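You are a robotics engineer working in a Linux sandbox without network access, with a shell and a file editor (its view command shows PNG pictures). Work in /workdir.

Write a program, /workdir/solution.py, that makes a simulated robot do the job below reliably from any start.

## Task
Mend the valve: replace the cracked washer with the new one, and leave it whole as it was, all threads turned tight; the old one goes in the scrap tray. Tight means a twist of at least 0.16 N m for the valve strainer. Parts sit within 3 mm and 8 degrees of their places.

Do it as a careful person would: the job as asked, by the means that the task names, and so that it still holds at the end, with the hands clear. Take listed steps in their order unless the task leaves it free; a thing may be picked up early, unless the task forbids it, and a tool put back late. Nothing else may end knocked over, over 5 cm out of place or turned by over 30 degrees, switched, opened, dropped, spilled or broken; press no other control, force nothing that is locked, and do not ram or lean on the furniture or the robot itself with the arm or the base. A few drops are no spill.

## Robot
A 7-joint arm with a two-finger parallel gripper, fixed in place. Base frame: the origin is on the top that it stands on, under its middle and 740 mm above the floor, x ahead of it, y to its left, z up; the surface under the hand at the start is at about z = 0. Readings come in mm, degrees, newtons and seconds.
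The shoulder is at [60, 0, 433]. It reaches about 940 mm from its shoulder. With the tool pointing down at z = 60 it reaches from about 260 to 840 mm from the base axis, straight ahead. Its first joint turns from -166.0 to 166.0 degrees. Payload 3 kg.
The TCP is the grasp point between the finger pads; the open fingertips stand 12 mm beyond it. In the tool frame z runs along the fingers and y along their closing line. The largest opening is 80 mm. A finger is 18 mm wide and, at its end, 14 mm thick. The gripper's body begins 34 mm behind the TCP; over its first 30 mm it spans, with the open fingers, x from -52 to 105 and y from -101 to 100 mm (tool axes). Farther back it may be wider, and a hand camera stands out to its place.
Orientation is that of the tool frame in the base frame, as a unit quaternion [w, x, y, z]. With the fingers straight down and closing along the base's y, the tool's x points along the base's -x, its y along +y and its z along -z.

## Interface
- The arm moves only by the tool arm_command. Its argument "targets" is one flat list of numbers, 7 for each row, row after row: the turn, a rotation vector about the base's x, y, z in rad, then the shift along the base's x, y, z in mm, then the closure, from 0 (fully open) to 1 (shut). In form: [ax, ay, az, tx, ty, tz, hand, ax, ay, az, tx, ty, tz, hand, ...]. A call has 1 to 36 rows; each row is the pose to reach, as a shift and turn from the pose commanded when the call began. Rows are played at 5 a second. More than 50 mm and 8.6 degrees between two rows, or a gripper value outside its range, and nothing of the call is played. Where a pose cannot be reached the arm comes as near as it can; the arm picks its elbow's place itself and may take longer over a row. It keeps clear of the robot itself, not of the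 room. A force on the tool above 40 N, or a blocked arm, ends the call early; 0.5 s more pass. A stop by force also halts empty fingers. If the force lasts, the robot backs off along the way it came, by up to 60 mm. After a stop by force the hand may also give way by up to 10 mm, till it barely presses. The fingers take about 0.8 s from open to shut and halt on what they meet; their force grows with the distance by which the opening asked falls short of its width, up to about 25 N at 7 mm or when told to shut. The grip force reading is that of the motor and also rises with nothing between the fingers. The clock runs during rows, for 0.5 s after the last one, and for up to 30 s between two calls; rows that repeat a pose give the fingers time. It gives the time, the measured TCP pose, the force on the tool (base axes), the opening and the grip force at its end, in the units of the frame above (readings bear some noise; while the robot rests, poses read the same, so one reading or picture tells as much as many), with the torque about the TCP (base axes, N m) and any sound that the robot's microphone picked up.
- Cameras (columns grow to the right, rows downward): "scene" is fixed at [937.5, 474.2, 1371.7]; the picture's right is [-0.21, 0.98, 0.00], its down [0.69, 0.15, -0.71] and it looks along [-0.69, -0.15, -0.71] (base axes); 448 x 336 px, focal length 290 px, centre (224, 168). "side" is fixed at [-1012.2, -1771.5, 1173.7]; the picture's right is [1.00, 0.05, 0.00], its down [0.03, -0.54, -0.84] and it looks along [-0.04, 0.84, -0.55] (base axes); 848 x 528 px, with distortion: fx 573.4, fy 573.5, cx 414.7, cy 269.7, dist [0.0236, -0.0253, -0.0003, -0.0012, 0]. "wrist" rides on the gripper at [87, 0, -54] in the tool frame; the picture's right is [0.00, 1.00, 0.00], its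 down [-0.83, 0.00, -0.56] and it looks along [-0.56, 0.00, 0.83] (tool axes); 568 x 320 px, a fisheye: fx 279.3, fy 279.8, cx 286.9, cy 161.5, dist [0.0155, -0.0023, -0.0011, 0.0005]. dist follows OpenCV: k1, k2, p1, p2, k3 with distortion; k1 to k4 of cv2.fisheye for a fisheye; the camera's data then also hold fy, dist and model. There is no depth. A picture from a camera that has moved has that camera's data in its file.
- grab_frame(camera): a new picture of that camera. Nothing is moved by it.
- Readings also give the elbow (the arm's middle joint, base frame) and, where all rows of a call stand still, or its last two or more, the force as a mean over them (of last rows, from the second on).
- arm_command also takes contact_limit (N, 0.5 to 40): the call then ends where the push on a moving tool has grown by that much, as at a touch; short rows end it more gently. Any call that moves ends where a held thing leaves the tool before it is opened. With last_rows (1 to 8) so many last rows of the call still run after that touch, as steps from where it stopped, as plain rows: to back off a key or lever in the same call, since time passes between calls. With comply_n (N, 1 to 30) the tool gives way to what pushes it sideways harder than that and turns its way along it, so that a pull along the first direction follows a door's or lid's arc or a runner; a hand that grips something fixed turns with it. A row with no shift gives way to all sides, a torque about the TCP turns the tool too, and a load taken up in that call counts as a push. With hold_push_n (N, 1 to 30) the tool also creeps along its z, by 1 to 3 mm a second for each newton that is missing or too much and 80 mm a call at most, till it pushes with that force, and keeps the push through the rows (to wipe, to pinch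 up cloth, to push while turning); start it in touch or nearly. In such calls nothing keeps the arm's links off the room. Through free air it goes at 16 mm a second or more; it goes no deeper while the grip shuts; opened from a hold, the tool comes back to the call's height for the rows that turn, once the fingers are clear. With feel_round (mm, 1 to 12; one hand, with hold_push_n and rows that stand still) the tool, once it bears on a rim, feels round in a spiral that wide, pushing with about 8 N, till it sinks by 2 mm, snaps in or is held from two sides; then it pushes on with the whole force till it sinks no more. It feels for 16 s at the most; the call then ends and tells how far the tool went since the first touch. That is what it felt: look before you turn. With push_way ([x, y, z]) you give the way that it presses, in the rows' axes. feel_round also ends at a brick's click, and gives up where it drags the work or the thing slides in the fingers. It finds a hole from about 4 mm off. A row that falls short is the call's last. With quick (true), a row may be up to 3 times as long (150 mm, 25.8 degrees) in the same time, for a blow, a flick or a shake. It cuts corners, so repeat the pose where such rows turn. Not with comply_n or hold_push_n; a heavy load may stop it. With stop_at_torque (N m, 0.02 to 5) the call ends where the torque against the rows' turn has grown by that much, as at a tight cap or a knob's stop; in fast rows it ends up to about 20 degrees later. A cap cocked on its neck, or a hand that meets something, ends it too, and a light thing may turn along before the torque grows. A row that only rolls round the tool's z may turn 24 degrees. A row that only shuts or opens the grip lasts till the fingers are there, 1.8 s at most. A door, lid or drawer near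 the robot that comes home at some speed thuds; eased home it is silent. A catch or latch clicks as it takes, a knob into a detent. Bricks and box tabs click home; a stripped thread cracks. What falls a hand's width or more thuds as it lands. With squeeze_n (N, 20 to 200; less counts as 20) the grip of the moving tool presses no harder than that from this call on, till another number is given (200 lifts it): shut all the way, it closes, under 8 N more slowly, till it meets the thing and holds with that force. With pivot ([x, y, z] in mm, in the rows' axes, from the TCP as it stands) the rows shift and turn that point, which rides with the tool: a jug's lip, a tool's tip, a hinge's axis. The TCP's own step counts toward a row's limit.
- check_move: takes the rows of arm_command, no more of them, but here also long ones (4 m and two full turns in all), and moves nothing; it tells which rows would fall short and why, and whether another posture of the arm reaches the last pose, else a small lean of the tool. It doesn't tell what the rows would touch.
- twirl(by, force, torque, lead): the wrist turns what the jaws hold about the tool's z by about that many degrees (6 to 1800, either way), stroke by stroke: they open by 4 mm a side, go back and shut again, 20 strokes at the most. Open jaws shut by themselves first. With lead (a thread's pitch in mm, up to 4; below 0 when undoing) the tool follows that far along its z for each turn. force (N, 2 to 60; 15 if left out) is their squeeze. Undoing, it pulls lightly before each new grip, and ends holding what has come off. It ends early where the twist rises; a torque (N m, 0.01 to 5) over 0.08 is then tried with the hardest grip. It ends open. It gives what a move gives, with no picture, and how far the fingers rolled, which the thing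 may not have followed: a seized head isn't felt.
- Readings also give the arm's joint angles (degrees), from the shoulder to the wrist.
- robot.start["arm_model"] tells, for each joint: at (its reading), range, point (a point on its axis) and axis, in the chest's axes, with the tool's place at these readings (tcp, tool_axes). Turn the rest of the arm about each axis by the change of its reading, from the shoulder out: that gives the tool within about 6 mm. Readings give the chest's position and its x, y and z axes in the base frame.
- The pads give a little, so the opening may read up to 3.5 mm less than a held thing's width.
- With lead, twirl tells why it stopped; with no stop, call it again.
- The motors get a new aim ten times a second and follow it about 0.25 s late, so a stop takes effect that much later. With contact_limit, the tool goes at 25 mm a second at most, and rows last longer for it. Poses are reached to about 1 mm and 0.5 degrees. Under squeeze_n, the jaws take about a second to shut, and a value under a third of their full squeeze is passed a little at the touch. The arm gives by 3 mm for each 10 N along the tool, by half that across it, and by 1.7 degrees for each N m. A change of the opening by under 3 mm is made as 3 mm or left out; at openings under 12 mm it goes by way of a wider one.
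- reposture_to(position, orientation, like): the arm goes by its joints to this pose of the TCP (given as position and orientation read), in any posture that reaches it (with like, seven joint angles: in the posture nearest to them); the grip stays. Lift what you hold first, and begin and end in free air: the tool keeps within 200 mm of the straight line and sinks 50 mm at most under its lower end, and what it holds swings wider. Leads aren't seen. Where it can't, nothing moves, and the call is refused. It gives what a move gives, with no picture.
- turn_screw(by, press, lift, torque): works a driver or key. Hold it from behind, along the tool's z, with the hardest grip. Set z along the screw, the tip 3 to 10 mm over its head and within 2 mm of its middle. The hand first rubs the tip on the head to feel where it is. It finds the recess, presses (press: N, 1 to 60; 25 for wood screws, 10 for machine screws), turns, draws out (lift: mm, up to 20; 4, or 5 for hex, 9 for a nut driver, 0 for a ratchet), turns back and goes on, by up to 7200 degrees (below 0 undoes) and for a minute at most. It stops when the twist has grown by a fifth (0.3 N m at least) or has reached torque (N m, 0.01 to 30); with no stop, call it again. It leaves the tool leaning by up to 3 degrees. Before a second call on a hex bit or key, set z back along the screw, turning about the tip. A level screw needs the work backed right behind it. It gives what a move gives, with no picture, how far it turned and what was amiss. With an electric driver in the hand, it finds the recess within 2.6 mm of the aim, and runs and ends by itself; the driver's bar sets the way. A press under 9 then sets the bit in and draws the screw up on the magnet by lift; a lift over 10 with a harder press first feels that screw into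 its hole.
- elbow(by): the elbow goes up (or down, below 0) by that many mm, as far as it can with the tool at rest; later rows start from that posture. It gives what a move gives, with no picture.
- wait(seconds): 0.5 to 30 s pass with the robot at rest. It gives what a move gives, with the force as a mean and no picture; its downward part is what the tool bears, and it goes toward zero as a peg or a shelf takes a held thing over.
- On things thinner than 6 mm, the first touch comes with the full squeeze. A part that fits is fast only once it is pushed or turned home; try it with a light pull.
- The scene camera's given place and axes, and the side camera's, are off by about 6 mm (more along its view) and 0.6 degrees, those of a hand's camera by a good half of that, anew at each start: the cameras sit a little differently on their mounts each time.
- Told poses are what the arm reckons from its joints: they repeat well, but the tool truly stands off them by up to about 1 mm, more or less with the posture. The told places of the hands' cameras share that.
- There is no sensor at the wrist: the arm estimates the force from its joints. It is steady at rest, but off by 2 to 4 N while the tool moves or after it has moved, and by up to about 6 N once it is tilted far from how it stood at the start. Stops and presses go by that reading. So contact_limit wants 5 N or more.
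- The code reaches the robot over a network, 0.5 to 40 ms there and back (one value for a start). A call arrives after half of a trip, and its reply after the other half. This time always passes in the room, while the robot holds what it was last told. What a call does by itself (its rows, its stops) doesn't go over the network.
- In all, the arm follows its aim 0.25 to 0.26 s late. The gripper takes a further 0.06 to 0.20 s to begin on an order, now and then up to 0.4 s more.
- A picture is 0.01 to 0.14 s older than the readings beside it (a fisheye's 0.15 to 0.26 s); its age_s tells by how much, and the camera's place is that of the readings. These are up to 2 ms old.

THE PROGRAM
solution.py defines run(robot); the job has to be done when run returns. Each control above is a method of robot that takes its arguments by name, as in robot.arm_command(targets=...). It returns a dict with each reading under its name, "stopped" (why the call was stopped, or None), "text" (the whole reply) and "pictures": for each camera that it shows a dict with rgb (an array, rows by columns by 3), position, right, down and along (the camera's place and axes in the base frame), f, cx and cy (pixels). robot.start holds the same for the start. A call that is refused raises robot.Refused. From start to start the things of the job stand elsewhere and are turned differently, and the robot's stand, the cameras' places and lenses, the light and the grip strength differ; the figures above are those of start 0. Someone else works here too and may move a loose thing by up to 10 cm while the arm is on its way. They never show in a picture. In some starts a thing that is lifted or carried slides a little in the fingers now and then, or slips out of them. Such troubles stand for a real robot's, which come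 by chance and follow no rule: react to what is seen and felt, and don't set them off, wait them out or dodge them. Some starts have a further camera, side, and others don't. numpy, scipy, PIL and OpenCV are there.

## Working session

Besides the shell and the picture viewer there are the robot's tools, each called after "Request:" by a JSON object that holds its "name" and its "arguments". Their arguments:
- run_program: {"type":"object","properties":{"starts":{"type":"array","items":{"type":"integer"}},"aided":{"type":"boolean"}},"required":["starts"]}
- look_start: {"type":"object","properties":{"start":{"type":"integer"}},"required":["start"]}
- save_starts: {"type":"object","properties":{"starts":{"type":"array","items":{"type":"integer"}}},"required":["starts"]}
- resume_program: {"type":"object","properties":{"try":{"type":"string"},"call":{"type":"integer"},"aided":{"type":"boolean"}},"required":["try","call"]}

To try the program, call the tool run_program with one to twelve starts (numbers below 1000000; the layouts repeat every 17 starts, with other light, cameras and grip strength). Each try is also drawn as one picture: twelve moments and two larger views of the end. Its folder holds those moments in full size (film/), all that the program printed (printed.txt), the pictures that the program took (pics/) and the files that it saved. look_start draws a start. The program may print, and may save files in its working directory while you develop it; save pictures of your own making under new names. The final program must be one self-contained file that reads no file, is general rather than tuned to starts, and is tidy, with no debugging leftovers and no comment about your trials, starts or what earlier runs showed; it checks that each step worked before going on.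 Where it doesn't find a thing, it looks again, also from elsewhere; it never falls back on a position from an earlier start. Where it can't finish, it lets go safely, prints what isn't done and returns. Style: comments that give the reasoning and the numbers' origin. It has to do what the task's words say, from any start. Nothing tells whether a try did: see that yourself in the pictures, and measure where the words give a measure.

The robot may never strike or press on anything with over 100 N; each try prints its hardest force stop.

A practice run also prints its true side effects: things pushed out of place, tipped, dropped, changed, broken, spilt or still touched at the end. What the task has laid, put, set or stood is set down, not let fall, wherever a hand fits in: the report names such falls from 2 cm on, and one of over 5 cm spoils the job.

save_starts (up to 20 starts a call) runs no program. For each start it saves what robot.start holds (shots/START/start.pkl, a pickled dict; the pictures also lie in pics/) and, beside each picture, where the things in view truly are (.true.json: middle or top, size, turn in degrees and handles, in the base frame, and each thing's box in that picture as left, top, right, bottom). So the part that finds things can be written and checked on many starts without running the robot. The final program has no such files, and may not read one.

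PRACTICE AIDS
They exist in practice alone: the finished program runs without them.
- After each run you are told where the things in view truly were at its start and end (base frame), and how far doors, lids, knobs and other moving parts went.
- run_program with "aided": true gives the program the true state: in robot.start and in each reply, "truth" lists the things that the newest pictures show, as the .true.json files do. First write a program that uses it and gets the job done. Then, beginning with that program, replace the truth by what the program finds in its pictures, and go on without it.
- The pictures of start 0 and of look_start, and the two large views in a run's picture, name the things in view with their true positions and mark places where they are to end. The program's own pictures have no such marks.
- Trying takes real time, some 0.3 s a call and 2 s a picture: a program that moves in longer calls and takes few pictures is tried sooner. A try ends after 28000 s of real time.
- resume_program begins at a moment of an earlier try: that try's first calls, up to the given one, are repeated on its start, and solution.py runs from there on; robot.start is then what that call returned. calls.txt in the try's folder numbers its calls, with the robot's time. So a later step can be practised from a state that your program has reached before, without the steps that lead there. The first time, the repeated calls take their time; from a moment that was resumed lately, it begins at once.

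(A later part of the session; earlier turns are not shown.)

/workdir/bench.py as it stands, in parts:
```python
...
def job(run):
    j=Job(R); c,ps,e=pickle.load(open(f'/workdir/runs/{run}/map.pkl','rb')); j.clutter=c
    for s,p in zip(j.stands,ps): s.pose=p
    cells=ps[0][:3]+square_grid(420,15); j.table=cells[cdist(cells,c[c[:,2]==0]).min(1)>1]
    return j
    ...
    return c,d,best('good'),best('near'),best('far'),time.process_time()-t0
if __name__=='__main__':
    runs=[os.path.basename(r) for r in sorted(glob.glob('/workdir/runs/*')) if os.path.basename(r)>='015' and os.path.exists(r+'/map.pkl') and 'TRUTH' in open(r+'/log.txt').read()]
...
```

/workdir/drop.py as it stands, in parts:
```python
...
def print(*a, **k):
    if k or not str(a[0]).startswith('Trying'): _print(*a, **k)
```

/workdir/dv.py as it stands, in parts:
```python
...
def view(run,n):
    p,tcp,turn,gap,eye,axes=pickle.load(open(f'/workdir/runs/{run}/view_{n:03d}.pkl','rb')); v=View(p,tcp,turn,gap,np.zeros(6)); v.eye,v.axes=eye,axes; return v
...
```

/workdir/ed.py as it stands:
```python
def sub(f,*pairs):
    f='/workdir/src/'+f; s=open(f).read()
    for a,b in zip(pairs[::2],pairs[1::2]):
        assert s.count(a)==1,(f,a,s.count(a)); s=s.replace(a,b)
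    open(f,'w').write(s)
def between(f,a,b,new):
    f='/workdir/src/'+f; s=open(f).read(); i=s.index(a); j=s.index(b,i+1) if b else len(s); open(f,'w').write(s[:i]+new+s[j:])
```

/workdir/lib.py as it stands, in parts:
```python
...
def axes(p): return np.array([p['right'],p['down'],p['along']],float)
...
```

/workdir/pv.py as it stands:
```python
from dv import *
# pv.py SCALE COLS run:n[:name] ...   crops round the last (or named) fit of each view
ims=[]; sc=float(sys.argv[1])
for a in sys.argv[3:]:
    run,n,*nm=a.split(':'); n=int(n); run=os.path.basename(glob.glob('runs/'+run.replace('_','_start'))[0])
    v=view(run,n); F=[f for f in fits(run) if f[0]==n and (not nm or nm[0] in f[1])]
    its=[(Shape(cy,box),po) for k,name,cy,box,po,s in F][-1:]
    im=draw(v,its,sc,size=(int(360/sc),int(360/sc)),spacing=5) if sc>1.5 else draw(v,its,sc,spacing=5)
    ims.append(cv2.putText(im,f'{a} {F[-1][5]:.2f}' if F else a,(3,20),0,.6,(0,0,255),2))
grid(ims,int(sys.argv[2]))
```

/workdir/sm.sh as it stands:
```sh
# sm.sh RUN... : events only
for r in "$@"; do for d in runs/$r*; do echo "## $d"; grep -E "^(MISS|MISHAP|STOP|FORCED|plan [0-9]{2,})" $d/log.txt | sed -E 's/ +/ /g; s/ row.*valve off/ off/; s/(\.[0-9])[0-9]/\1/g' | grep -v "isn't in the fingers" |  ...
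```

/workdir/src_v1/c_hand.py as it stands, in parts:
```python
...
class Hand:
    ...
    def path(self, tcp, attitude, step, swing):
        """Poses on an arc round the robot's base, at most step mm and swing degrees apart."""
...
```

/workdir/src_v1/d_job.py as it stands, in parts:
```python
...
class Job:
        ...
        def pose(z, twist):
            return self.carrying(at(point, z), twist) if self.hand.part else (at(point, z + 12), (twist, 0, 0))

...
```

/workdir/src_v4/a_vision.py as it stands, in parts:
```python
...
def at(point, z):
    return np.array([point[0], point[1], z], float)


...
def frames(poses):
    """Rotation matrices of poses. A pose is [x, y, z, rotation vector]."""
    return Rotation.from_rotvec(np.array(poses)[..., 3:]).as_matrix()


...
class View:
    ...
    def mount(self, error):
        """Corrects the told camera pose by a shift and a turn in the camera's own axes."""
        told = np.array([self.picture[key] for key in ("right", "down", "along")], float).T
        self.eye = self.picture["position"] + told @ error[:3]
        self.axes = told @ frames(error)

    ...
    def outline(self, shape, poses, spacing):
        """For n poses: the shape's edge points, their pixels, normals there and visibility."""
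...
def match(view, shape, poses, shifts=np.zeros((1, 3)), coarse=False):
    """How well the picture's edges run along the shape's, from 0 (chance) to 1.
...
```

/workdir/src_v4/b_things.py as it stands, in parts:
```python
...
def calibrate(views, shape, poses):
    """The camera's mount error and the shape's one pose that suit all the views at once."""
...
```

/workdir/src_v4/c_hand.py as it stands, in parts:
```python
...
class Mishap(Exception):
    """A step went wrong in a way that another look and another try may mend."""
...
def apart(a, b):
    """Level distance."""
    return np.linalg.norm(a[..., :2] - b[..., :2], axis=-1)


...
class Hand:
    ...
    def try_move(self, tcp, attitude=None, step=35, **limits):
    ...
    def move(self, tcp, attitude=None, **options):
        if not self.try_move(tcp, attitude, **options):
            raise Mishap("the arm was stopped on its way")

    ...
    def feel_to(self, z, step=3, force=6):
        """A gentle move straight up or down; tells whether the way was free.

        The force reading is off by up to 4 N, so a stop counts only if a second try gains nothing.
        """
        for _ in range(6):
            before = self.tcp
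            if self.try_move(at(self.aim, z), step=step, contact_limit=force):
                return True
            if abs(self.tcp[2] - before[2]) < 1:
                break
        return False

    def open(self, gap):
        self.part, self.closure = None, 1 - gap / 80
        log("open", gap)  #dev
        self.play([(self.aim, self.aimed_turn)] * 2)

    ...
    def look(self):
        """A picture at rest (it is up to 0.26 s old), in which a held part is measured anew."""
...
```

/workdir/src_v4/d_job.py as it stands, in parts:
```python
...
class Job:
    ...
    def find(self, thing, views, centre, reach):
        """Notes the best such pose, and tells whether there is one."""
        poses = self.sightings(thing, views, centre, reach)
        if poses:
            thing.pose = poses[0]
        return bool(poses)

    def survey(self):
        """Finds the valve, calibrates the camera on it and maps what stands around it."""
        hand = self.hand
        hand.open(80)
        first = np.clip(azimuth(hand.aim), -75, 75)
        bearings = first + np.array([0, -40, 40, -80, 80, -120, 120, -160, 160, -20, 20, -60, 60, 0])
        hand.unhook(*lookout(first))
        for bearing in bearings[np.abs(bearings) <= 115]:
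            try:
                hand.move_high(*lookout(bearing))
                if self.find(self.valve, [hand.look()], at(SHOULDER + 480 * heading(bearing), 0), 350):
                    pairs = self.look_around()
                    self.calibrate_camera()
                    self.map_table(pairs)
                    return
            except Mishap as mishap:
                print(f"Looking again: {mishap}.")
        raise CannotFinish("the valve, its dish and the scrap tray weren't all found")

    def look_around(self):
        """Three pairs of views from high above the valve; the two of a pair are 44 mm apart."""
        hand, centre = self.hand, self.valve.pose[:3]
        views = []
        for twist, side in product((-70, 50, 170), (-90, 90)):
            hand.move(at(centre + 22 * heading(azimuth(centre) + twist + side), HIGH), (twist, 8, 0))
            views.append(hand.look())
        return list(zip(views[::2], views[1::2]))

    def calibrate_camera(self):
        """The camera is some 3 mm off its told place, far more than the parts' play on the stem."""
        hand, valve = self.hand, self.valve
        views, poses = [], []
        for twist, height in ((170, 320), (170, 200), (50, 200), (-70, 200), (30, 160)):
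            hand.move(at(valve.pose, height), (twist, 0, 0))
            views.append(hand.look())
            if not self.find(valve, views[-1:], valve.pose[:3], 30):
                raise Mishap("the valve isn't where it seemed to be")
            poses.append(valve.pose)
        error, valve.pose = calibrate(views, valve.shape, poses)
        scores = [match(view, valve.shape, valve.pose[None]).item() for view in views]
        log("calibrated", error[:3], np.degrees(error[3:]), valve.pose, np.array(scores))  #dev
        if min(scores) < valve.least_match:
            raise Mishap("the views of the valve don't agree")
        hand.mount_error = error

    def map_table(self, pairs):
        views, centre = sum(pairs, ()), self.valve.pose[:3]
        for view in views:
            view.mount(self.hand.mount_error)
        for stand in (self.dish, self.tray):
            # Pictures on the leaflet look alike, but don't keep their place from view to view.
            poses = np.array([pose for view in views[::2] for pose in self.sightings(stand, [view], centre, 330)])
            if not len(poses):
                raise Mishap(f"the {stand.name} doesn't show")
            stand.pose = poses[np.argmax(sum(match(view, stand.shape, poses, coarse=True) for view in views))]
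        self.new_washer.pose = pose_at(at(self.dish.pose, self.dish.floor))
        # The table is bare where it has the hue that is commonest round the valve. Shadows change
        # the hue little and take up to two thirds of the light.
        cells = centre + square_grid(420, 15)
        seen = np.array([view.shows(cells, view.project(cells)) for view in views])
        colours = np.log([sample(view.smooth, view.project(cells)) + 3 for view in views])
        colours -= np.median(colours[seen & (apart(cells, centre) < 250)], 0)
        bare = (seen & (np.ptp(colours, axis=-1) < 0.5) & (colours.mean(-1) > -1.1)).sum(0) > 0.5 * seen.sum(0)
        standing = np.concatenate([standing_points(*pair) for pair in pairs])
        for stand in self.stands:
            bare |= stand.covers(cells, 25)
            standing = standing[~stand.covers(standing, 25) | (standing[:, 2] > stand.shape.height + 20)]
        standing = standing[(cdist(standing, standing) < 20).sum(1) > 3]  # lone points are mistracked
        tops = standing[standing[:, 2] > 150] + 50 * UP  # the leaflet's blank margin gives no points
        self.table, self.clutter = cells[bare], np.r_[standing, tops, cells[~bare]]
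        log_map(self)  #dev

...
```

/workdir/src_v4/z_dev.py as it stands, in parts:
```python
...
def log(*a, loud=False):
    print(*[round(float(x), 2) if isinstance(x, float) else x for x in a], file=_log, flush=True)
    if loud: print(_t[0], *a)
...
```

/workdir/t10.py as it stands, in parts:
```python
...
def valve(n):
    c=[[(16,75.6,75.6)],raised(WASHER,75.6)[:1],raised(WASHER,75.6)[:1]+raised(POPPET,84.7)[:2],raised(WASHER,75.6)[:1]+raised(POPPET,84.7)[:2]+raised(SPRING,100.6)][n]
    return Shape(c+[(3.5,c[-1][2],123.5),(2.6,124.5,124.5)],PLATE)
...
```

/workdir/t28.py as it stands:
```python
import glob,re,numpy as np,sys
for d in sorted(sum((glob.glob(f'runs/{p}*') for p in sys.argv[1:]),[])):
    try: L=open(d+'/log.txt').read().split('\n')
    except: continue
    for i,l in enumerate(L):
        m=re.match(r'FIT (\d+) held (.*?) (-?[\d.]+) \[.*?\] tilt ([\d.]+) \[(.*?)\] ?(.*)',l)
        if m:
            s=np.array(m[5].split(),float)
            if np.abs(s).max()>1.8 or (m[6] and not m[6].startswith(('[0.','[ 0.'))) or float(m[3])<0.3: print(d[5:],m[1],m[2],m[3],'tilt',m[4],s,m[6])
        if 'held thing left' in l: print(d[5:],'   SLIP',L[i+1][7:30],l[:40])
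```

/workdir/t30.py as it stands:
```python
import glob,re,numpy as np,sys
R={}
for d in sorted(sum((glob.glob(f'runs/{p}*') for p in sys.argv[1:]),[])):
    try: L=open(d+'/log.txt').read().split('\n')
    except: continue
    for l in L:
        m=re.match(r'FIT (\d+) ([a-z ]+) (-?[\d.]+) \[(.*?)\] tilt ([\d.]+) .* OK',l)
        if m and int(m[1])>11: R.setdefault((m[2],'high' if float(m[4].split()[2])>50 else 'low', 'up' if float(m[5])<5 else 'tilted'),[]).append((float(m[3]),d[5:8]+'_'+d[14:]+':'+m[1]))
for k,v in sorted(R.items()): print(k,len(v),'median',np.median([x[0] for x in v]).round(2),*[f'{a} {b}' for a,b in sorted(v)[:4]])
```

Request:
{"name": "run_program", "arguments": {"starts": [102,103,104,105,106,107,108,109,113]}}

```text
start 102: the program ran to its end; ended at 517 s after 306 calls; force stops 0; side effects: none; picture: runs/036_start102/film.png
truly, at the start (base frame, mm): foot valve middle [176.0, 492.0, 63.0], turned 13.0 degrees; new washer middle [49.0, 372.0, 9.0], turned -35.0 degrees; valve strainer middle [176.0, 492.0, 95.0], turned 13.0 degrees; scrap tray inside top [291.0, 625.0, 4.0], turned 18.0 degrees; foot valve leaflet middle [11.0, 622.0, 133.0], turned 43.0 degrees; yellow fish t-shirt middle [-250.0, 352.0, 32.0], its own corners (two of the hem, then the upper outer ends) [[-232.0, 346.0, 21.0], [-242.0, 364.0, 1.0], [-306.0, 323.0, 1.0], [-193.0, 443.0, 8.0]], the middle of its top edge [-292.0, 399.0, 1.0], 19% lying open; valve parts dish middle [49.0, 372.0, 5.0], turned 55.0 degrees
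truly, at the end (base frame, mm): foot valve middle [175.0, 493.0, 63.0], turned 9.0 degrees; new washer middle [174.0, 494.0, 80.0], turned -54.0 degrees; valve strainer middle [175.0, 493.0, 95.0], turned 58.0 degrees; cracked washer middle [291.0, 627.0, 9.0], turned 7.0 degrees; scrap tray inside top [291.0, 625.0, 4.0], turned 18.0 degrees; foot valve leaflet middle [11.0, 622.0, 133.0], turned 43.0 degrees; scrap tray middle [291.0, 625.0, 13.0], turned 18.0 degrees; valve parts dish middle [49.0, 372.0, 5.0], turned 55.0 degrees
truly, parts that move: pink sewing box lid turns from 90 (shut) to 0 (open) degrees: 0 at the start, 0 to 0 on the way, 0 at the end; pink sewing box right lid wing turns from 90 (shut) to 0 (open) degrees: 0 at the start, 0 to 0 on the way, 0 at the end; pink sewing box left lid wing turns from 90 (shut) to 0 (open) degrees: 0 at the start, 0 to 0 on the way, 0 at the end; pink sewing box lid flap turns from 90 (shut) to 0 (open) degrees: 0 at the start, 0 to 0 on the way, 0 at the end
The valve is mended.

start 103: the program ran to its end; ended at 555 s after 318 calls; force stops 0; side effects: none; picture: runs/036_start103/film.png
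truly, at the start (base frame, mm): foot valve middle [435.0, -85.0, 63.0], turned -17.0 degrees; new washer middle [266.0, -7.0, 9.0], turned -131.0 degrees; valve strainer middle [435.0, -85.0, 95.0], turned -17.0 degrees; scrap tray inside top [508.0, -242.0, 4.0], turned -32.0 degrees; foot valve leaflet middle [596.0, 101.0, 133.0], turned -30.0 degrees; yellow fish t-shirt middle [282.0, 321.0, 32.0], its own corners (two of the hem, then the upper outer ends) [[275.0, 302.0, 21.0], [294.0, 313.0, 1.0], [252.0, 377.0, 1.0], [373.0, 264.0, 8.0]], the middle of its top edge [328.0, 362.0, 1.0], 19% lying open; valve parts dish middle [266.0, -7.0, 5.0], turned -41.0 degrees
truly, at the end (base frame, mm): foot valve middle [435.0, -85.0, 63.0], turned -20.0 degrees; new washer middle [434.0, -85.0, 80.0], turned -128.0 degrees; valve strainer middle [435.0, -85.0, 95.0], turned 41.0 degrees; cracked washer middle [509.0, -242.0, 9.0], turned -32.0 degrees; scrap tray inside top [508.0, -242.0, 4.0], turned -32.0 degrees; foot valve leaflet middle [596.0, 101.0, 133.0], turned -30.0 degrees; scrap tray middle [508.0, -242.0, 13.0], turned -32.0 degrees; valve parts dish middle [266.0, -7.0, 5.0], turned -41.0 degrees
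The valve is mended.

start 104: the program ran to its end; ended at 520 s after 302 calls; force stops 0; side effects: none; picture: runs/036_start104/film.png
truly, at the start (base frame, mm): foot valve middle [242.0, 483.0, 63.0], turned -106.0 degrees; new washer middle [142.0, 646.0, 9.0], turned 178.0 degrees; valve strainer middle [242.0, 483.0, 95.0], turned -106.0 degrees; scrap tray inside top [168.0, 320.0, 4.0], turned -83.0 degrees; scrap tray middle [168.0, 320.0, 13.0], turned -83.0 degrees; foot valve leaflet middle [437.0, 503.0, 133.0], turned -87.0 degrees; yellow banana plug middle [500.0, 208.0, 45.0], turned -90.0 degrees; valve parts dish middle [142.0, 646.0, 5.0], turned -92.0 degrees; yellow test lead middle [397.0, 106.0, 13.0]; red test lead middle [391.0, 85.0, 18.0]; blue test lead middle [397.0, 65.0, 14.0]
truly, at the end (base frame, mm): foot valve middle [241.0, 484.0, 63.0], turned -108.0 degrees; new washer middle [241.0, 483.0, 80.0], turned 163.0 degrees; valve strainer middle [241.0, 484.0, 95.0], turned -53.0 degrees; cracked washer middle [168.0, 321.0, 9.0], turned -104.0 degrees; scrap tray inside top [168.0, 320.0, 4.0], turned -83.0 degrees; foot valve leaflet middle [437.0, 503.0, 133.0], turned -87.0 degrees; scrap tray middle [168.0, 320.0, 13.0], turned -83.0 degrees; valve parts dish middle [142.0, 646.0, 5.0], turned -92.0 degrees
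The valve is mended.

start 105: the program ran to its end; ended at 555 s after 327 calls; force stops 0; side effects: none; picture: runs/036_start105/film.png
truly, at the start (base frame, mm): foot valve middle [453.0, 155.0, 63.0], turned -150.0 degrees; new washer middle [594.0, 257.0, 9.0], turned 134.0 degrees; valve strainer middle [453.0, 155.0, 95.0], turned -150.0 degrees; scrap tray inside top [351.0, -28.0, 4.0], turned -145.0 degrees; valve parts dish middle [594.0, 257.0, 5.0], turned -136.0 degrees
truly, at the end (base frame, mm): foot valve middle [453.0, 154.0, 63.0], turned -151.0 degrees; new washer middle [453.0, 154.0, 80.0], turned 128.0 degrees; valve strainer middle [453.0, 154.0, 95.0], turned -96.0 degrees; cracked washer middle [350.0, -31.0, 9.0], turned 169.0 degrees; scrap tray inside top [351.0, -28.0, 4.0], turned -145.0 degrees; foot valve leaflet middle [672.0, 4.0, 133.0], turned -139.0 degrees; valve parts dish middle [594.0, 257.0, 5.0], turned -136.0 degrees; scrap tray middle [351.0, -28.0, 13.0], turned -145.0 degrees
The valve is mended.

start 106: the program ran to its end; ended at 507 s after 318 calls; force stops 1, the hardest at 42 N; side effects: none; picture: runs/036_start106/film.png
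truly, at the start (base frame, mm): foot valve middle [481.0, 181.0, 63.0], turned -30.0 degrees; new washer middle [294.0, 235.0, 9.0], turned -112.0 degrees; valve strainer middle [481.0, 181.0, 95.0], turned -30.0 degrees; scrap tray inside top [650.0, 266.0, 4.0], turned -22.0 degrees; valve parts dish middle [294.0, 235.0, 5.0], turned -22.0 degrees; foot valve leaflet middle [472.0, 479.0, 133.0], turned 2.0 degrees
truly, at the end (base frame, mm): foot valve middle [480.0, 181.0, 63.0], turned -32.0 degrees; new washer middle [480.0, 180.0, 80.0], turned 172.0 degrees; valve strainer middle [480.0, 181.0, 95.0], turned 20.0 degrees; cracked washer middle [650.0, 266.0, 9.0], turned -29.0 degrees; scrap tray inside top [650.0, 266.0, 4.0], turned -22.0 degrees; scrap tray middle [650.0, 266.0, 13.0], turned -22.0 degrees; valve parts dish middle [294.0, 235.0, 5.0], turned -22.0 degrees; foot valve leaflet middle [472.0, 479.0, 133.0], turned 2.0 degrees
truly, parts that move: pink sewing box inner wall turns from 90 (shut) to 0 (open) degrees: 0 at the start, 0 to 0 on the way, 0 at the end; pink sewing box front wall turns from 90 (shut) to 0 (open) degrees: -0 at the start, -0 to -0 on the way, -0 at the end; pink sewing box left front ear turns from 90 (shut) to 0 (open) degrees: -0 at the start, -0 to -0 on the way, -0 at the end; pink sewing box left side turns from 90 (shut) to 0 (open) degrees: 0 at the start, 0 to 0 on the way, 0 at the end; pink sewing box left back ear turns from 90 (shut) to 0 (open) degrees: 0 at the start, 0 to 0 on the way, 0 at the end; pink sewing box back wall turns from 90 (shut) to 0 (open) degrees: -0 at the start, -0 to -0 on the way, -0 at the end; pink sewing box lid turns from 90 (shut) to 0 (open) degrees: 0 at the start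, 0 to 0 on the way, 0 at the end
Trying again: the way down to the new washer is blocked.
The valve is mended.

start 107: the program ran to its end; ended at 494 s after 296 calls; force stops 0; side effects: none; picture: runs/036_start107/film.png
truly, at the start (base frame, mm): foot valve middle [481.0, 214.0, 63.0], turned 18.0 degrees; new washer middle [293.0, 200.0, 9.0], turned -113.0 degrees; valve strainer middle [481.0, 214.0, 95.0], turned 18.0 degrees; scrap tray inside top [647.0, 206.0, 4.0], turned -7.0 degrees; scrap tray middle [647.0, 206.0, 13.0], turned -7.0 degrees; foot valve leaflet middle [472.0, 473.0, 133.0], turned -11.0 degrees; valve parts dish middle [293.0, 200.0, 5.0], turned -23.0 degrees
truly, at the end (base frame, mm): foot valve middle [480.0, 214.0, 63.0], turned 15.0 degrees; new washer middle [479.0, 214.0, 80.0], turned -130.0 degrees; valve strainer middle [480.0, 214.0, 95.0], turned 69.0 degrees; cracked washer middle [647.0, 208.0, 9.0], turned 10.0 degrees; scrap tray inside top [647.0, 206.0, 4.0], turned -7.0 degrees; foot valve leaflet middle [472.0, 473.0, 133.0], turned -11.0 degrees; scrap tray middle [647.0, 206.0, 13.0], turned -7.0 degrees; valve parts dish middle [292.0, 200.0, 5.0], turned -23.0 degrees
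The valve is mended.

start 108: the program ran to its end; ended at 527 s after 306 calls; force stops 0; side effects: none; picture: runs/036_start108/film.png
truly, at the start (base frame, mm): foot valve middle [499.0, -180.0, 63.0], turned -86.0 degrees; new washer middle [371.0, -41.0, 9.0], turned -149.0 degrees; valve strainer middle [499.0, -180.0, 95.0], turned -86.0 degrees; scrap tray inside top [596.0, -296.0, 4.0], turned -48.0 degrees; foot valve leaflet middle [656.0, -22.0, 133.0], turned -41.0 degrees; valve parts dish middle [371.0, -41.0, 5.0], turned -59.0 degrees; yellow fish t-shirt middle [352.0, 250.0, 32.0], its own corners (two of the hem, then the upper outer ends) [[346.0, 232.0, 21.0], [364.0, 242.0, 1.0], [323.0, 306.0, 1.0], [443.0, 193.0, 8.0]], the middle of its top edge [399.0, 291.0, 1.0], 19% lying open
truly, at the end (base frame, mm): foot valve middle [499.0, -179.0, 63.0], turned -89.0 degrees; new washer middle [498.0, -180.0, 80.0], turned -165.0 degrees; valve strainer middle [499.0, -179.0, 95.0], turned -26.0 degrees; cracked washer middle [595.0, -296.0, 9.0], turned -92.0 degrees; scrap tray inside top [596.0, -296.0, 4.0], turned -48.0 degrees; foot valve leaflet middle [656.0, -22.0, 133.0], turned -41.0 degrees; scrap tray middle [596.0, -296.0, 13.0], turned -48.0 degrees; valve parts dish middle [371.0, -41.0, 5.0], turned -59.0 degrees
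The valve is mended.

start 109: the program ran to its end; ended at 575 s after 346 calls; force stops 0; side effects: none; picture: runs/036_start109/film.png
truly, at the start (base frame, mm): foot valve middle [167.0, -444.0, 63.0], turned -78.0 degrees; new washer middle [190.0, -241.0, 9.0], turned -176.0 degrees; valve strainer middle [167.0, -444.0, 95.0], turned -78.0 degrees; scrap tray inside top [190.0, -600.0, 4.0], turned -78.0 degrees; valve parts dish middle [190.0, -241.0, 5.0], turned -86.0 degrees; scrap tray middle [190.0, -600.0, 13.0], turned -78.0 degrees; foot valve leaflet middle [385.0, -368.0, 133.0], turned -89.0 degrees
truly, at the end (base frame, mm): foot valve middle [167.0, -443.0, 63.0], turned -80.0 degrees; new washer middle [166.0, -443.0, 80.0], turned 169.0 degrees; valve strainer middle [167.0, -443.0, 95.0], turned 23.0 degrees; cracked washer middle [190.0, -600.0, 9.0], turned -69.0 degrees; scrap tray inside top [190.0, -600.0, 4.0], turned -78.0 degrees; foot valve leaflet middle [385.0, -368.0, 133.0], turned -89.0 degrees; scrap tray middle [190.0, -600.0, 13.0], turned -78.0 degrees; valve parts dish middle [190.0, -241.0, 5.0], turned -86.0 degrees
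Looking again: the valve isn't where it seemed to be.
The valve is mended.

start 113: the program ran to its end; ended at 512 s after 304 calls; force stops 0; side effects: none; picture: runs/036_start113/film.png
truly, at the start (base frame, mm): foot valve middle [187.0, 439.0, 63.0], turned -73.0 degrees; new washer middle [209.0, 608.0, 9.0], turned 172.0 degrees; valve strainer middle [187.0, 439.0, 95.0], turned -73.0 degrees; scrap tray inside top [237.0, 271.0, 4.0], turned -102.0 degrees; valve parts dish middle [209.0, 608.0, 5.0], turned -98.0 degrees; scrap tray middle [237.0, 271.0, 13.0], turned -102.0 degrees
truly, at the end (base frame, mm): foot valve middle [187.0, 438.0, 63.0], turned -74.0 degrees; new washer middle [187.0, 438.0, 80.0], turned 169.0 degrees; valve strainer middle [187.0, 438.0, 95.0], turned -23.0 degrees; cracked washer middle [237.0, 271.0, 9.0], turned -100.0 degrees; scrap tray inside top [237.0, 271.0, 4.0], turned -102.0 degrees; foot valve leaflet middle [432.0, 488.0, 133.0], turned -95.0 degrees; scrap tray middle [237.0, 271.0, 13.0], turned -102.0 degrees; valve parts dish middle [209.0, 608.0, 5.0], turned -98.0 degrees
truly, parts that move: pink sewing box inner wall turns from 90 (shut) to 0 (open) degrees: 0 at the start, 0 to 0 on the way, 0 at the end; pink sewing box front wall turns from 90 (shut) to 0 (open) degrees: -0 at the start, -0 to -0 on the way, -0 at the end; pink sewing box left front ear turns from 90 (shut) to 0 (open) degrees: -0 at the start, -0 to -0 on the way, -0 at the end; pink sewing box left side turns from 90 (shut) to 0 (open) degrees: 0 at the start, 0 to 0 on the way, 0 at the end; pink sewing box back wall turns from 90 (shut) to 0 (open) degrees: -0 at the start, -0 to -0 on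 the way, -0 at the end; pink sewing box left back ear turns from 90 (shut) to 0 (open) degrees: 0 at the start, 0 to 0 on the way, 0 at the end; pink sewing box left lid wing turns from 90 (shut) to 0 (open) degrees: 0 at the start, 0 to 0 on the way, 0 at the end; pink sewing box lid turns from 90 (shut) to 0 (open) degrees: 0 at the start, 0 to 0 on the way, 0 at the end
The valve is mended.
```

```bash
cd /workdir; sh sm.sh 036; python t30.py 036; python t28.py 036; cat sx.sh; grep -n -i -E "force|stopped" runs/036_start106/log.txt | grep -v "contact" | cut -c1-400 | head; grep -n MISHAP runs/036_start106/log.txt
```

```text
## runs/036_start102
## runs/036_start103
## runs/036_start104
## runs/036_start105
## runs/036_start106
MISHAP the way down to the new washer is blocked
## runs/036_start107
## runs/036_start108
## runs/036_start109
## runs/036_start113
('cracked washer', 'high', 'up') 9 median 0.58 0.47 036_103:22 0.55 036_109:33 0.56 036_102:21 0.57 036_106:21
('cracked washer', 'low', 'up') 9 median 0.82 0.7 036_104:24 0.73 036_102:24 0.73 036_106:24 0.79 036_105:25
('dish', 'low', 'up') 15 median 0.89 0.84 036_103:26 0.87 036_102:26 0.88 036_102:25 0.88 036_108:25
('new washer', 'high', 'up') 9 median 0.64 0.55 036_109:39 0.6 036_102:28 0.6 036_105:28 0.61 036_107:27
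('new washer', 'low', 'up') 12 median 0.91 0.89 036_102:26 0.9 036_102:25 0.9 036_103:26 0.91 036_104:25
('poppet', 'high', 'up') 18 median 0.62 0.45 036_109:30 0.47 036_109:42 0.58 036_103:31 0.59 036_102:31
('poppet', 'low', 'tilted') 1 median 0.72 0.72 036_105:30
('poppet', 'low', 'up') 18 median 0.73 0.68 036_108:20 0.68 036_108:28 0.69 036_106:20 0.69 036_106:30
('scrap tray', 'low', 'up') 21 median 0.75 0.47 036_109:17 0.53 036_104:24 0.56 036_105:25 0.56 036_113:24
('spring', 'high', 'up') 18 median 0.61 0.54 036_103:15 0.56 036_103:34 0.58 036_104:33 0.59 036_104:15
('spring', 'low', 'tilted') 4 median 0.52 0.46 036_103:17 0.5 036_109:43 0.54 036_113:31 0.57 036_105:17
('spring', 'low', 'up') 18 median 0.55 0.43 036_103:18 0.49 036_109:44 0.5 036_103:32 0.5 036_108:31
('strainer', 'high', 'up') 18 median 0.63 0.57 036_104:36 0.58 036_104:12 0.59 036_103:12 0.59 036_108:12
('strainer', 'low', 'up') 18 median 0.44 0.35 036_103:35 0.36 036_103:14 0.36 036_105:37 0.37 036_105:14
('valve', 'low', 'up') 114 median 0.71 0.4 036_109:23 0.56 036_103:36 0.58 036_109:19 0.59 036_103:22
036_start105 32 poppet 0.8 tilt 0.16 [-0.57  0.23  5.16] [0. 0.]
036_start107 26 new washer 0.65 tilt 0.55 [-1.83  0.18  1.92] [ 0.  -1.5]
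# sx.sh RUN PATTERN BEFORE AFTER NAME
grep -v "^open\|^LOOK\|^move" runs/$1/log.txt | grep -m1 -B$3 -A$4 "$2" | sed -E "s/ +/ /g; s/\.0([],])/\1/g; s/^TRUTH.*($5[^;]*).*/TRUTH \1/; s/stopped in row [0-9]*: the force on the tool changed.*/S/; s/ Tz [-0-9.]*//; s/, approached as far as the arm can//" | cut -c1-${6:-150}
115:   t 124.7 p [480.0, 181.2, 117.9] F [0.2, 0.4, -1.0] Tz -0.03 gap 51.8 39.0 j [  24   25   -1  143    1   12 -161] ["stopped in row 4: the force on the tool changed by as much as was asked; the commanded pose now lies on the row's line, as far along as the tool got"]
127:   t 141.9 p [480.4, 181.0, 118.8] F [-1.4, -1.6, 1.5] Tz -0.02 gap 51.8 39.3 j [  23   25    0  143    0   12 -160] ["stopped in row 3: the force on the tool changed by as much as was asked; the commanded pose now lies on the row's line, as far along as the tool got"]
328:   t 271.2 p [294.5, 235.4, 25.2] F [-0.9, -3.8, 26.4] Tz -0.04 gap 42.4 0.1 j [ 43  40   3 156   5 -15 -35] ["stopped in row 8: the force on the tool changed by as much as was asked; the commanded pose now lies on the row's line, as far along as the tool got"]
330:   t 272.0 p [294.5, 235.0, 28.3] F [-0.7, -0.2, 2.6] Tz -0.05 gap 42.4 0.0 j [ 43  39   3 156   5 -15 -35] ["stopped in row 1: the force on the tool changed by as much as was asked; the commanded pose now lies on the row's line, as far along as the tool got"]
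332:   t 272.6 p [293.3, 234.4, 25.4] F [-1.3, -1.1, 0.1] Tz -0.14 gap 42.4 0.1 j [ 44  39   2 156   5 -15 -35] ['stopped in row 1: the force on the tool passed its limit at 42 N (the readings are from after the stop); the commanded pose is now the measured one']
334:   t 273.6 p [293.5, 234.4, 25.3] F [-1.5, -4.1, 1.6] Tz -0.04 gap 42.4 0.1 j [ 43  39   3 156   5 -15 -35] ["stopped in row 2: the force on the tool changed by as much as was asked; the commanded pose now lies on the row's line, as far along as the tool got"]
526:   t 397.7 p [480.6, 181.4, 118.9] F [-1.8, -1.8, -2.7] Tz -0.01 gap 52.0 39.1 j [ 40  26 -13 142  24  13 -48] ["stopped in row 24: the force on the tool changed by as much as was asked; the commanded pose now lies on the row's line, as far along as the tool got"]
565:   t 481.4 p [480.2, 181.1, 112.7] F [-0.8, -1.6, 0.3] Tz 0.08 gap 64.8 0.0 j [ 60  31 -28 139  48  19  54] ['fingers rolled: 163.0', 'strokes: 3', 'stopped: the twist at the wrist rose to the torque asked for']
568:   t 497.5 p [480.0, 181.1, 112.8] F [-0.7, -1.9, 0.4] Tz -0.27 gap 66.0 0.0 j [ 28  26  -3 142   6  12 -59] ['fingers rolled: 1.0', 'strokes: 2', 'stopped: the twist at the wrist rose to the torque asked for']
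335:MISHAP the way down to the new washer is blocked
```

```bash
cd /workdir && grep -E "^(FIT|LOOK|calib|move)" runs/036_start109/log.txt | head -60 | cut -c1-150
```

```text
move [  78.9 -406.4  450. ] [87.68  0.    0.  ] 
move [  78.9 -406.4  450. ] [87.68  0.    0.  ] 
move [ 155.76 -357.39  450.  ] [ 0 12  0] 
LOOK 0 cpu 0.61 drift [ 0.14 -0.41  0.3 ]
FIT 0 valve 0.72 [ 162.96 -439.71   -0.53] tilt 0.0 ['grey'] mid [ 163.  -439.7   64.9] OK
move [ 150.92 -421.3   420.  ] [-70   8   0] 
LOOK 1 cpu 4.89 drift [ 0.28 -0.    0.  ]
move [ 175.   -458.13  420.  ] [-70   8   0] 
LOOK 2 cpu 4.94 drift [-0.1  -0.07 -0.3 ]
move [ 153.04 -459.35  420.  ] [50  8  0] 
LOOK 3 cpu 5.0 drift [0.46 0.75 0.1 ]
move [ 172.89 -420.08  420.  ] [50  8  0] 
LOOK 4 cpu 5.06 drift [-0.29  0.18 -0.1 ]
move [ 184.93 -438.49  420.  ] [170   8   0] 
LOOK 5 cpu 5.12 drift [ 0.57  0.59 -0.4 ]
move [ 141.   -440.93  420.  ] [170   8   0] 
LOOK 6 cpu 5.17 drift [-0.1   0.23  0.5 ]
move [ 162.96 -439.71  320.  ] [170   0   0] 
LOOK 7 cpu 5.22 drift [0.04 0.21 0.1 ]
FIT 7 valve 0.6 [ 169.86 -444.74   -2.59] tilt 0.0 ['grey'] mid [ 169.9 -444.7   62.9] OK
move [ 169.86 -444.74  200.  ] [170   0   0] 
LOOK 8 cpu 5.52 drift [-0.06 -0.06  0.1 ]
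FIT 8 valve 0.73 [ 168.89 -443.99   -5.74] tilt 0.0 ['grey'] mid [ 168.9 -444.    59.7] OK
move [ 168.89 -443.99  200.  ] [50  0  0] 
LOOK 9 cpu 5.94 drift [-0.29  0.29  0.2 ]
FIT 9 valve 0.66 [ 165.7  -443.74   -4.09] tilt 0.0 ['grey'] mid [ 165.7 -443.7   61.4] OK
move [ 165.7  -443.74  200.  ] [-70   0   0] 
LOOK 10 cpu 6.33 drift [-0.2  -0.46 -0.1 ]
FIT 10 valve 0.69 [ 167.61 -441.23   -4.78] tilt 0.0 ['grey'] mid [ 167.6 -441.2   60.7] OK
move [ 167.61 -441.23  160.  ] [30  0  0] 
LOOK 11 cpu 6.75 drift [ 0.09  0.03 -0.2 ]
FIT 11 valve 0.35 [ 166.07 -443.37   -1.68] tilt 0.0 ['grey'] mid [ 166.1 -443.4   63.8] no
move [ 167.63 -441.23  450.  ] [30  0  0] 
move [ -96.37 -335.33  450.  ] [ 0 12  0] 
LOOK 12 cpu 7.18 drift [ 0.17  0.13 -0.1 ]
FIT 12 valve 0.63 [ 162.64 -436.17   -1.55] tilt 0.0 ['grey'] mid [ 162.6 -436.2   63.9] OK
move [ 150.58 -417.77  420.  ] [-70   8   0] 
LOOK 13 cpu 11.61 drift [0.42 0.07 0.  ]
move [ 174.7  -454.57  420.  ] [-70   8   0] 
LOOK 14 cpu 11.66 drift [ 0.1  -0.13 -0.2 ]
move [ 152.74 -455.81  420.  ] [50  8  0] 
LOOK 15 cpu 11.73 drift [ 0.16 -0.19  0.3 ]
move [ 172.55 -416.52  420.  ] [50  8  0] 
LOOK 16 cpu 11.79 drift [-0.45 -0.28 -0.2 ]
move [ 184.61 -434.92  420.  ] [170   8   0] 
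LOOK 17 cpu 11.86 drift [-0.21  0.32  0.3 ]
move [ 140.68 -437.41  420.  ] [170   8   0] 
LOOK 18 cpu 11.91 drift [-0.08  0.01  0.  ]
move [ 162.64 -436.17  320.  ] [170   0   0] 
LOOK 19 cpu 11.96 drift [-0.34 -0.13 -0.1 ]
FIT 19 valve 0.58 [ 169.88 -444.61   -2.56] tilt 0.0 ['grey'] mid [ 169.9 -444.6   62.9] OK
move [ 169.88 -444.61  200.  ] [170   0   0] 
LOOK 20 cpu 12.29 drift [ 0.22  0.11 -0.4 ]
FIT 20 valve 0.73 [ 168.71 -443.84   -5.84] tilt 0.0 ['grey'] mid [ 168.7 -443.8   59.6] OK
move [ 168.71 -443.84  200.  ] [50  0  0] 
LOOK 21 cpu 12.74 drift [-0.11  0.24 -0.3 ]
FIT 21 valve 0.64 [ 165.86 -444.12   -3.97] tilt 0.0 ['grey'] mid [ 165.9 -444.1   61.5] OK
move [ 165.86 -444.12  200.  ] [-70   0   0] 
LOOK 22 cpu 13.16 drift [-0.06 -0.38  0.2 ]
FIT 22 valve 0.69 [ 167.39 -441.65   -4.94] tilt 0.0 ['grey'] mid [ 167.4 -441.6   60.5] OK
```

```bash
cd /workdir && sed -n 300,360p runs/036_start106/log.txt | grep -v "^open" | sed -E "s/ +/ /g; s/stopped in row ([0-9]*): the force on the tool changed.*/S\1/; s/ j \[[^]]*\]//" | cut -c1-140; grep -E "^(FIT 23|calib)" runs/036_start109/log.txt; grep -h ^calib runs/036*/log.txt | cut -c1-140;  python pv.py 1 2 036_109:11 036_109:23 036_109:30 036_103:22
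```

```text
move [649.57 266.77 55.55] [30. 0.19 -0.05] 
 t 257.1 p [648.9, 267.4, 55.3] F [-2.5, -2.0, 0.5] Tz -0.08 gap 45.4 0.0 
===== cracked washer scrap
plan 0.0 0.0 [649.78 266.83 69.55] [30 0 0] 45.4 0
move [649.78 266.83 69.55] [30 0 0] 
 t 257.9 p [649.8, 266.4, 69.2] F [-3.5, -0.7, 1.1] Tz 0.08 gap 45.4 0.1 
 t 258.9 p [649.8, 266.5, 69.5] F [-3.4, -0.3, 1.1] Tz 0.1 gap 45.4 0.2 
LOOK 24 cpu 36.21 drift [ 0.02 -0.33 -0.05]
FIT 24 scrap tray 0.71 [650.43 268.78 -1. ] tilt 0.0 ['dark'] mid [650.4 268.8 11.5] OK
FIT 24 cracked washer 0.73 [649.67 266.76 4.01] tilt 0.14 ['grey'] mid [649.7 266.7 8.5] OK
===== new washer fit
plan 0.0 0.0 [292.11 232.26 70. ] [30 0 0] 45.4 0
move [649.78 266.76 160. ] [30 0 0] 
 t 261.1 p [650.0, 266.6, 159.9] F [-1.5, -1.5, -0.2] Tz 0.0 gap 45.4 0.1 
move [292.11 232.26 160. ] [30 0 0] 
 t 264.1 p [292.0, 232.6, 160.4] F [-1.4, -0.5, 2.0] Tz -0.12 gap 45.4 0.0 
move [292.11 232.26 70. ] [30 0 0] 
 t 265.2 p [291.9, 232.3, 70.2] F [-2.4, -3.3, 0.9] Tz -0.07 gap 45.4 0.1 
 t 266.2 p [291.8, 232.4, 70.6] F [-2.3, -3.2, 0.9] Tz -0.07 gap 45.4 0.1 
LOOK 25 cpu 37.36 drift [-0.31 0.14 0.6 ]
FIT 25 dish 0.89 [295. 236. -2.73] tilt 0.0 ['blue'] mid [295. 236. 2.3] OK
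FIT 25 new washer 0.91 [293.65 234.78 3.95] tilt 0.08 ['red'] mid [293.7 234.8 8.5] OK
plan 0.0 0.0 [293.66 234.78 17.45] [30 0 0] 43.0 0
 t 268.5 p [291.8, 232.4, 70.5] F [-2.4, -3.2, 0.9] Tz -0.06 gap 42.4 0.2 
move [293.66 234.78 47.45] [30 0 0] 
 t 269.2 p [293.5, 235.2, 46.8] F [-2.6, -1.5, 2.7] Tz 0.04 gap 42.4 0.1 
move [293.66 234.78 17.45] [30 0 0] {'contact_limit': 8}
 t 271.2 p [294.5, 235.4, 25.2] F [-0.9, -3.8, 26.4] Tz -0.04 gap 42.4 0.1 ["S8
move [293.66 234.78 17.45] [30 0 0] {'contact_limit': 8}
 t 272.0 p [294.5, 235.0, 28.3] F [-0.7, -0.2, 2.6] Tz -0.05 gap 42.4 0.0 ["S1
move [293.66 234.78 17.45] [30 0 0] {'contact_limit': 8}
 t 272.6 p [293.3, 234.4, 25.4] F [-1.3, -1.1, 0.1] Tz -0.14 gap 42.4 0.1 ['stopped in row 1: the force on the tool passed its limit at 42 N
move [293.3 234.4 17.45] [30 0 0] {'contact_limit': 8}
 t 273.6 p [293.5, 234.4, 25.3] F [-1.5, -4.1, 1.6] Tz -0.04 gap 42.4 0.1 ["S2
MISHAP the way down to the new washer is blocked
move [293.3 234.4 160. ] [30.08 0.07 0.2 ] 
 t 275.9 p [293.4, 234.7, 160.0] F [-0.9, -2.5, -0.5] Tz -0.01 gap 42.4 0.2 
===== new washer fit
plan 0.0 0.0 [293.66 234.78 69.95] [30 0 0] 42.4 0
move [293.66 234.78 69.95] [30 0 0] 
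 t 277.1 p [294.3, 235.5, 69.5] F [-4.1, -2.7, 1.7] Tz -0.09 gap 42.4 0.1 
 t 278.1 p [294.1, 235.4, 69.7] F [-3.5, -2.4, 1.3] Tz -0.09 gap 42.4 0.1 
LOOK 26 cpu 38.9 drift [ 0.44 0.62 -0.25]
FIT 26 dish 0.93 [294.29 235.62 -2.75] tilt 0.0 ['blue'] mid [294.3 235.6 2.2] OK
FIT 26 new washer 0.91 [265.95 248.09 3.96] tilt 0.12 ['red'] mid [266. 248.1 8.5] OK
plan 1.0 1.0 [265.95 248.1 69.96] [-20 0 0] 42.4 0
move [293.75 234.9 160. ] [30 0 0] 
 t 280.6 p [293.2, 234.9, 160.1] F [-0.7, -2.2, -0.9] Tz -0.04 gap 42.4 0.1 
move [265.95 248.1 160. ] [-20 0 0] 
 t 282.4 p [266.5, 248.0, 159.9] F [-1.1, -2.3, 2.2] Tz 0.02 gap 42.4 0.1 
move [265.95 248.1 69.96] [-20 0 0] 
 t 283.5 p [266.1, 248.3, 70.3] F [-1.2, -1.6, 1.3] Tz -0.04 gap 42.4 0.1 
 t 284.5 p [265.9, 248.1, 70.4] F [-1.4, -1.7, 1.1] Tz -0.04 gap 42.4 0.0 
LOOK 27 cpu 40.29 drift [-0.05 -0. 0.44]
FIT 27 dish 0.92 [293.97 235.24 -2.11] tilt 0.0 ['blue'] mid [294. 235.2 2.9] OK
FIT 27 new washer 0.91 [265.93 248.42 3.78] tilt 0.11 ['red', 'red'] mid [265.9 248.4 8.3] OK
plan 0.8 0.8 [265.94 248.42 17.28] [70 0 0] 43.0 0
 t 288.4 p [265.9, 248.1, 70.4] F [-1.4, -1.8, 1.1] Tz -0.04 gap 42.4 0.1 
move [265.94 248.1 160. ] [-20 0 0] 
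FIT 23 valve 0.4 [ 165.91 -443.35   -2.76] tilt 0.0 ['grey'] mid [ 165.9 -443.3   62.7] OK
calibrated [-0.01  3.63 -5.69] [-0.16  0.34  0.32] [ 167.25 -443.12    0.      0.      0.      1.78] [0.59 0.74 0.74 0.71 0.71]
calibrated [-2.02 -3.55  1.57] [-0.21  0.85 -0.55] [176.12 492.16   0.     0.     0.     0.26] [0.72 0.69 0.77 0.79 0.74]
calibrated [ 0.03  0.08 -1.94] [-0.11  0.04  0.09] [434.61 -85.41   0.     0.     0.     2.84] [0.67 0.72 0.67 0.69 0.64]
calibrated [-1.18  3.51  4.24] [-0.02  0.18 -0.23] [242.33 483.07   0.     0.     0.     1.29] [0.75 0.79 0.57 0.8  0.7 ]
calibrated [ 0.11  0.79 -2.59] [-0.34  0.3  -0.53] [453.07 155.12   0.     0.     0.     0.53] [0.75 0.79 0.61 0.71 0.73]
calibrated [-1.93 -2.74 -1.1 ] [-0.25  0.71 -0.21] [480.22 181.15   0.     0.     0.     2.63] [0.75 0.71 0.76 0.82 0.77]
calibrated [ 3.38 -0.7  -3.5 ] [-0.17 -0.12  0.53] [480.27 214.25   0.     0.     0.     0.3 ] [0.65 0.63 0.76 0.73 0.78]
calibrated [-0.18  2.61  5.15] [0.04 0.09 0.23] [ 498.59 -180.53    0.      0.      0.      1.63] [0.62 0.7  0.78 0.81 0.77]
calibrated [-0.01  3.63 -5.69] [-0.16  0.34  0.32] [ 167.25 -443.12    0.      0.      0.      1.78] [0.59 0.74 0.74 0.71 0.71]
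calibrated [6.12 2.72 3.09] [0.04 0.19 0.23] [187.31 438.9    0.     0.     0.     1.86] [0.75 0.75 0.7  0.79 0.71]
```

View /workdir/v/m.png

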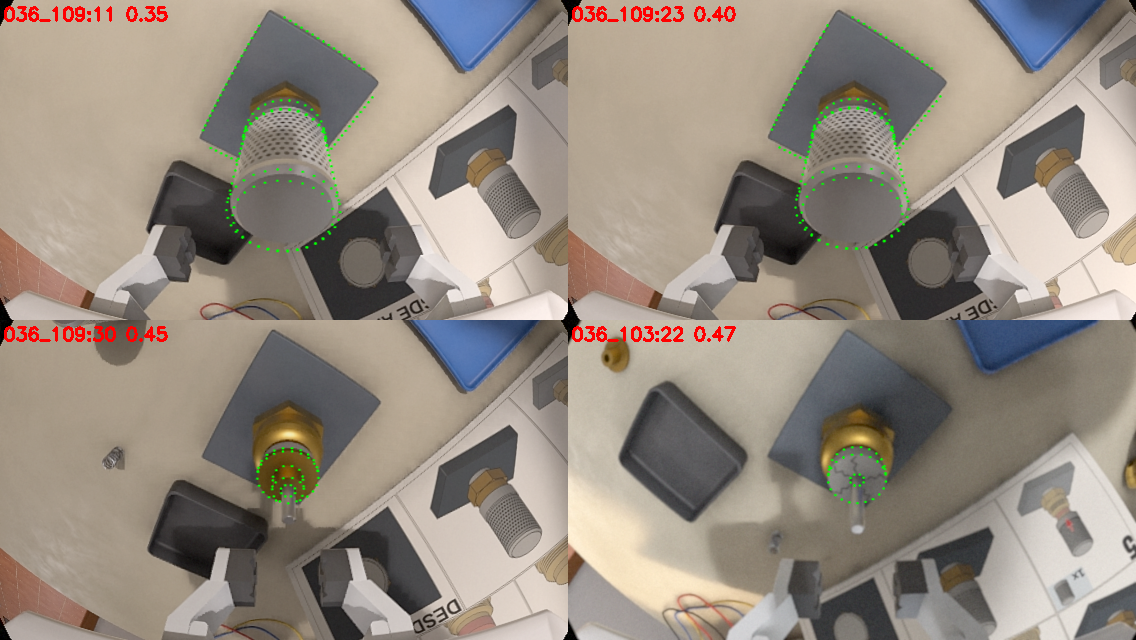

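```bash
cd /workdir && cat > t34.py <<'E'
from bench import *
def trial(a):
    run,seed,prog=a; rng=np.random.default_rng(seed)
    j=job(run); true=j.valve.pose.copy(); e=pickle.load(open(f'/workdir/runs/{run}/map.pkl','rb'))[2]
    inj=rng.normal(size=6)*[4.5,4.5,7,.008,.008,.008]
    j.valve.pose=true+np.r_[rng.normal(size=2)*6,0,0,0,0]
    views,poses,err,low=[],[],np.zeros(6),1
    for n in range(7,12):
        v=view(run,n); v.mount(e); eye,axes=v.eye.copy(),v.axes.copy()
        told=axes@frames(inj).T
        v.picture=dict(v.picture,right=told[:,0],down=told[:,1],along=told[:,2],position=eye-told@inj[:3]); v.mount(err)
        views.append(v)
        if not j.find(j.valve,[v],j.valve.pose[:3],30): return run,inj[:3].round(1),'lost',n
        poses.append(j.valve.pose)
        if n==11 or n-6>=prog:
            err,j.valve.pose=calibrate(views,j.valve.shape,poses); poses=[j.valve.pose]*len(views)
    sc=min(match(v,j.valve.shape,j.valve.pose[None]).item() for v in views)
    return run,inj[:3].round(1),round(sc,2),np.linalg.norm((err-inj)[:3]).round(2),apart(j.valve.pose,true).round(2)
if __name__=='__main__':
    runs=[os.path.basename(d) for d in sorted(glob.glob('runs/036*')+glob.glob('runs/035*'))]
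    for prog in (5,1,2):
        with mp.Pool(os.cpu_count()) as p: R=p.map(trial,[(r,i*100+k,prog) for i,r in enumerate(runs) for k in range(6)])
        ok=[r for r in R if r[2]!='lost' and r[2]>.48]
        print(prog,len(ok),len(R),np.percentile([r[3] for r in ok],[50,90,100]),np.percentile([r[4] for r in ok],[50,90,100]))
        for r in [r for r in R if r[2]=='lost' or r[2]<=.48 or r[3]>2][:(4 if prog==5 else 12)]: print('  ',*r)
E
nproc; time python t34.py
```

```text
2
5 66 84 [0.27 1.06 1.58] [0.   0.02 0.17]
   035_start17 [-2.9 -0.8 11.6] lost 11
   035_start20 [  8.7  -2.7 -14.5] lost 9
   035_start20 [-2.4 -1.6  6.6] lost 11
   035_start20 [ 4.2  0.7 15.7] lost 9
1 84 84 [0.26 1.08 1.62] [0.   0.01 0.17]
2 82 84 [0.24 1.06 1.56] [0.   0.01 0.17]
   035_start22 [  1.  -5. -15.] lost 8
   035_start22 [ 0.7 10.5 -7.1] lost 8
real	4m41.238s
user	8m54.588s
sys	0m2.975s
```

```bash
cd /workdir && cat > e5.py <<'E'
from ed import *
between('src/d_job.py','''        views, poses = [], []
        for twist, height in''','''    def map_table''','''        views = []
        # From far to near, so that the error is mostly known by the time that it would distort the outline.
        for twist, height in ((170, 320), (170, 200), (50, 200), (-70, 200), (30, 160)):
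            hand.move(at(valve.pose, height), (twist, 0, 0))
            poses = [valve.pose] * len(views)
            views.append(hand.look())
            if not self.find(valve, views[-1:], valve.pose[:3], 30):
                raise Mishap("the valve isn't where it seemed to be")
            hand.mount_error, valve.pose = calibrate(views, valve.shape, poses + [valve.pose])
        scores = [match(view, valve.shape, valve.pose[None]).item() for view in views]
        log("calibrated", hand.mount_error[:3], np.degrees(hand.mount_error[3:]), valve.pose, np.array(scores))  #dev
        if min(scores) < valve.least_match:
            raise Mishap("the views of the valve don't agree")

''')
sub('src/d_job.py','''                print(f"Looking again: {mishap}.")
''','''                print(f"Looking again: {mishap}.")
                hand.mount_error = np.zeros(6)
''')
sub('src/c_hand.py','''        for _ in range(6):
            before = self.tcp
            if self.try_move(at(self.aim, z), step=step, contact_limit=force):
                return True
            if abs(self.tcp[2] - before[2]) < 1:
''','''        way = np.sign(z - self.aim[2])
        for _ in range(6):
            before = self.tcp[2]
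            if self.try_move(at(self.aim, z), step=step, contact_limit=force):
                return True
            if way * (self.tcp[2] - before) < 1:
''')
E
cat ed.py; python e5.py; sed -n '/def calibrate_camera/,/def map_table/p' src/d_job.py | tail -8; python build.py dev
```

```text
def sub(f,*pairs):
    f='/workdir/src/'+f; s=open(f).read()
    for a,b in zip(pairs[::2],pairs[1::2]):
        assert s.count(a)==1,(f,a,s.count(a)); s=s.replace(a,b)
    open(f,'w').write(s)
def between(f,a,b,new):
    f='/workdir/src/'+f; s=open(f).read(); i=s.index(a); j=s.index(b,i+1) if b else len(s); open(f,'w').write(s[:i]+new+s[j:])
        error, valve.pose = calibrate(views, valve.shape, poses)
        scores = [match(view, valve.shape, valve.pose[None]).item() for view in views]
        log("calibrated", error[:3], np.degrees(error[3:]), valve.pose, np.array(scores))  #dev
        if min(scores) < valve.least_match:
            raise Mishap("the views of the valve don't agree")
        hand.mount_error = error

    def map_table(self, pairs):
1409 linesTraceback (most recent call last):
  File "/workdir/e5.py", line 2, in <module>
    between('src/d_job.py','''        views, poses = [], []
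    ~~~~~~~^^^^^^^^^^^^^^^^^^^^^^^^^^^^^^^^^^^^^^^^^^^^^^^^
            for twist, height in''','''    def map_table''','''        views = []
            ^^^^^^^^^^^^^^^^^^^^^^^^^^^^^^^^^^^^^^^^^^^^^^^^^^^^^^^^^^^^^^^^^^^^^
    ...<12 lines>...
    
    
    ''')
    ^^^^
  File "/workdir/ed.py", line 7, in between
    f='/workdir/src/'+f; s=open(f).read(); i=s.index(a); j=s.index(b,i+1) if b else len(s); open(f,'w').write(s[:i]+new+s[j:])
                           ~~~~^^^
FileNotFoundError: [Errno 2] No such file or directory: '/workdir/src/src/d_job.py'
```

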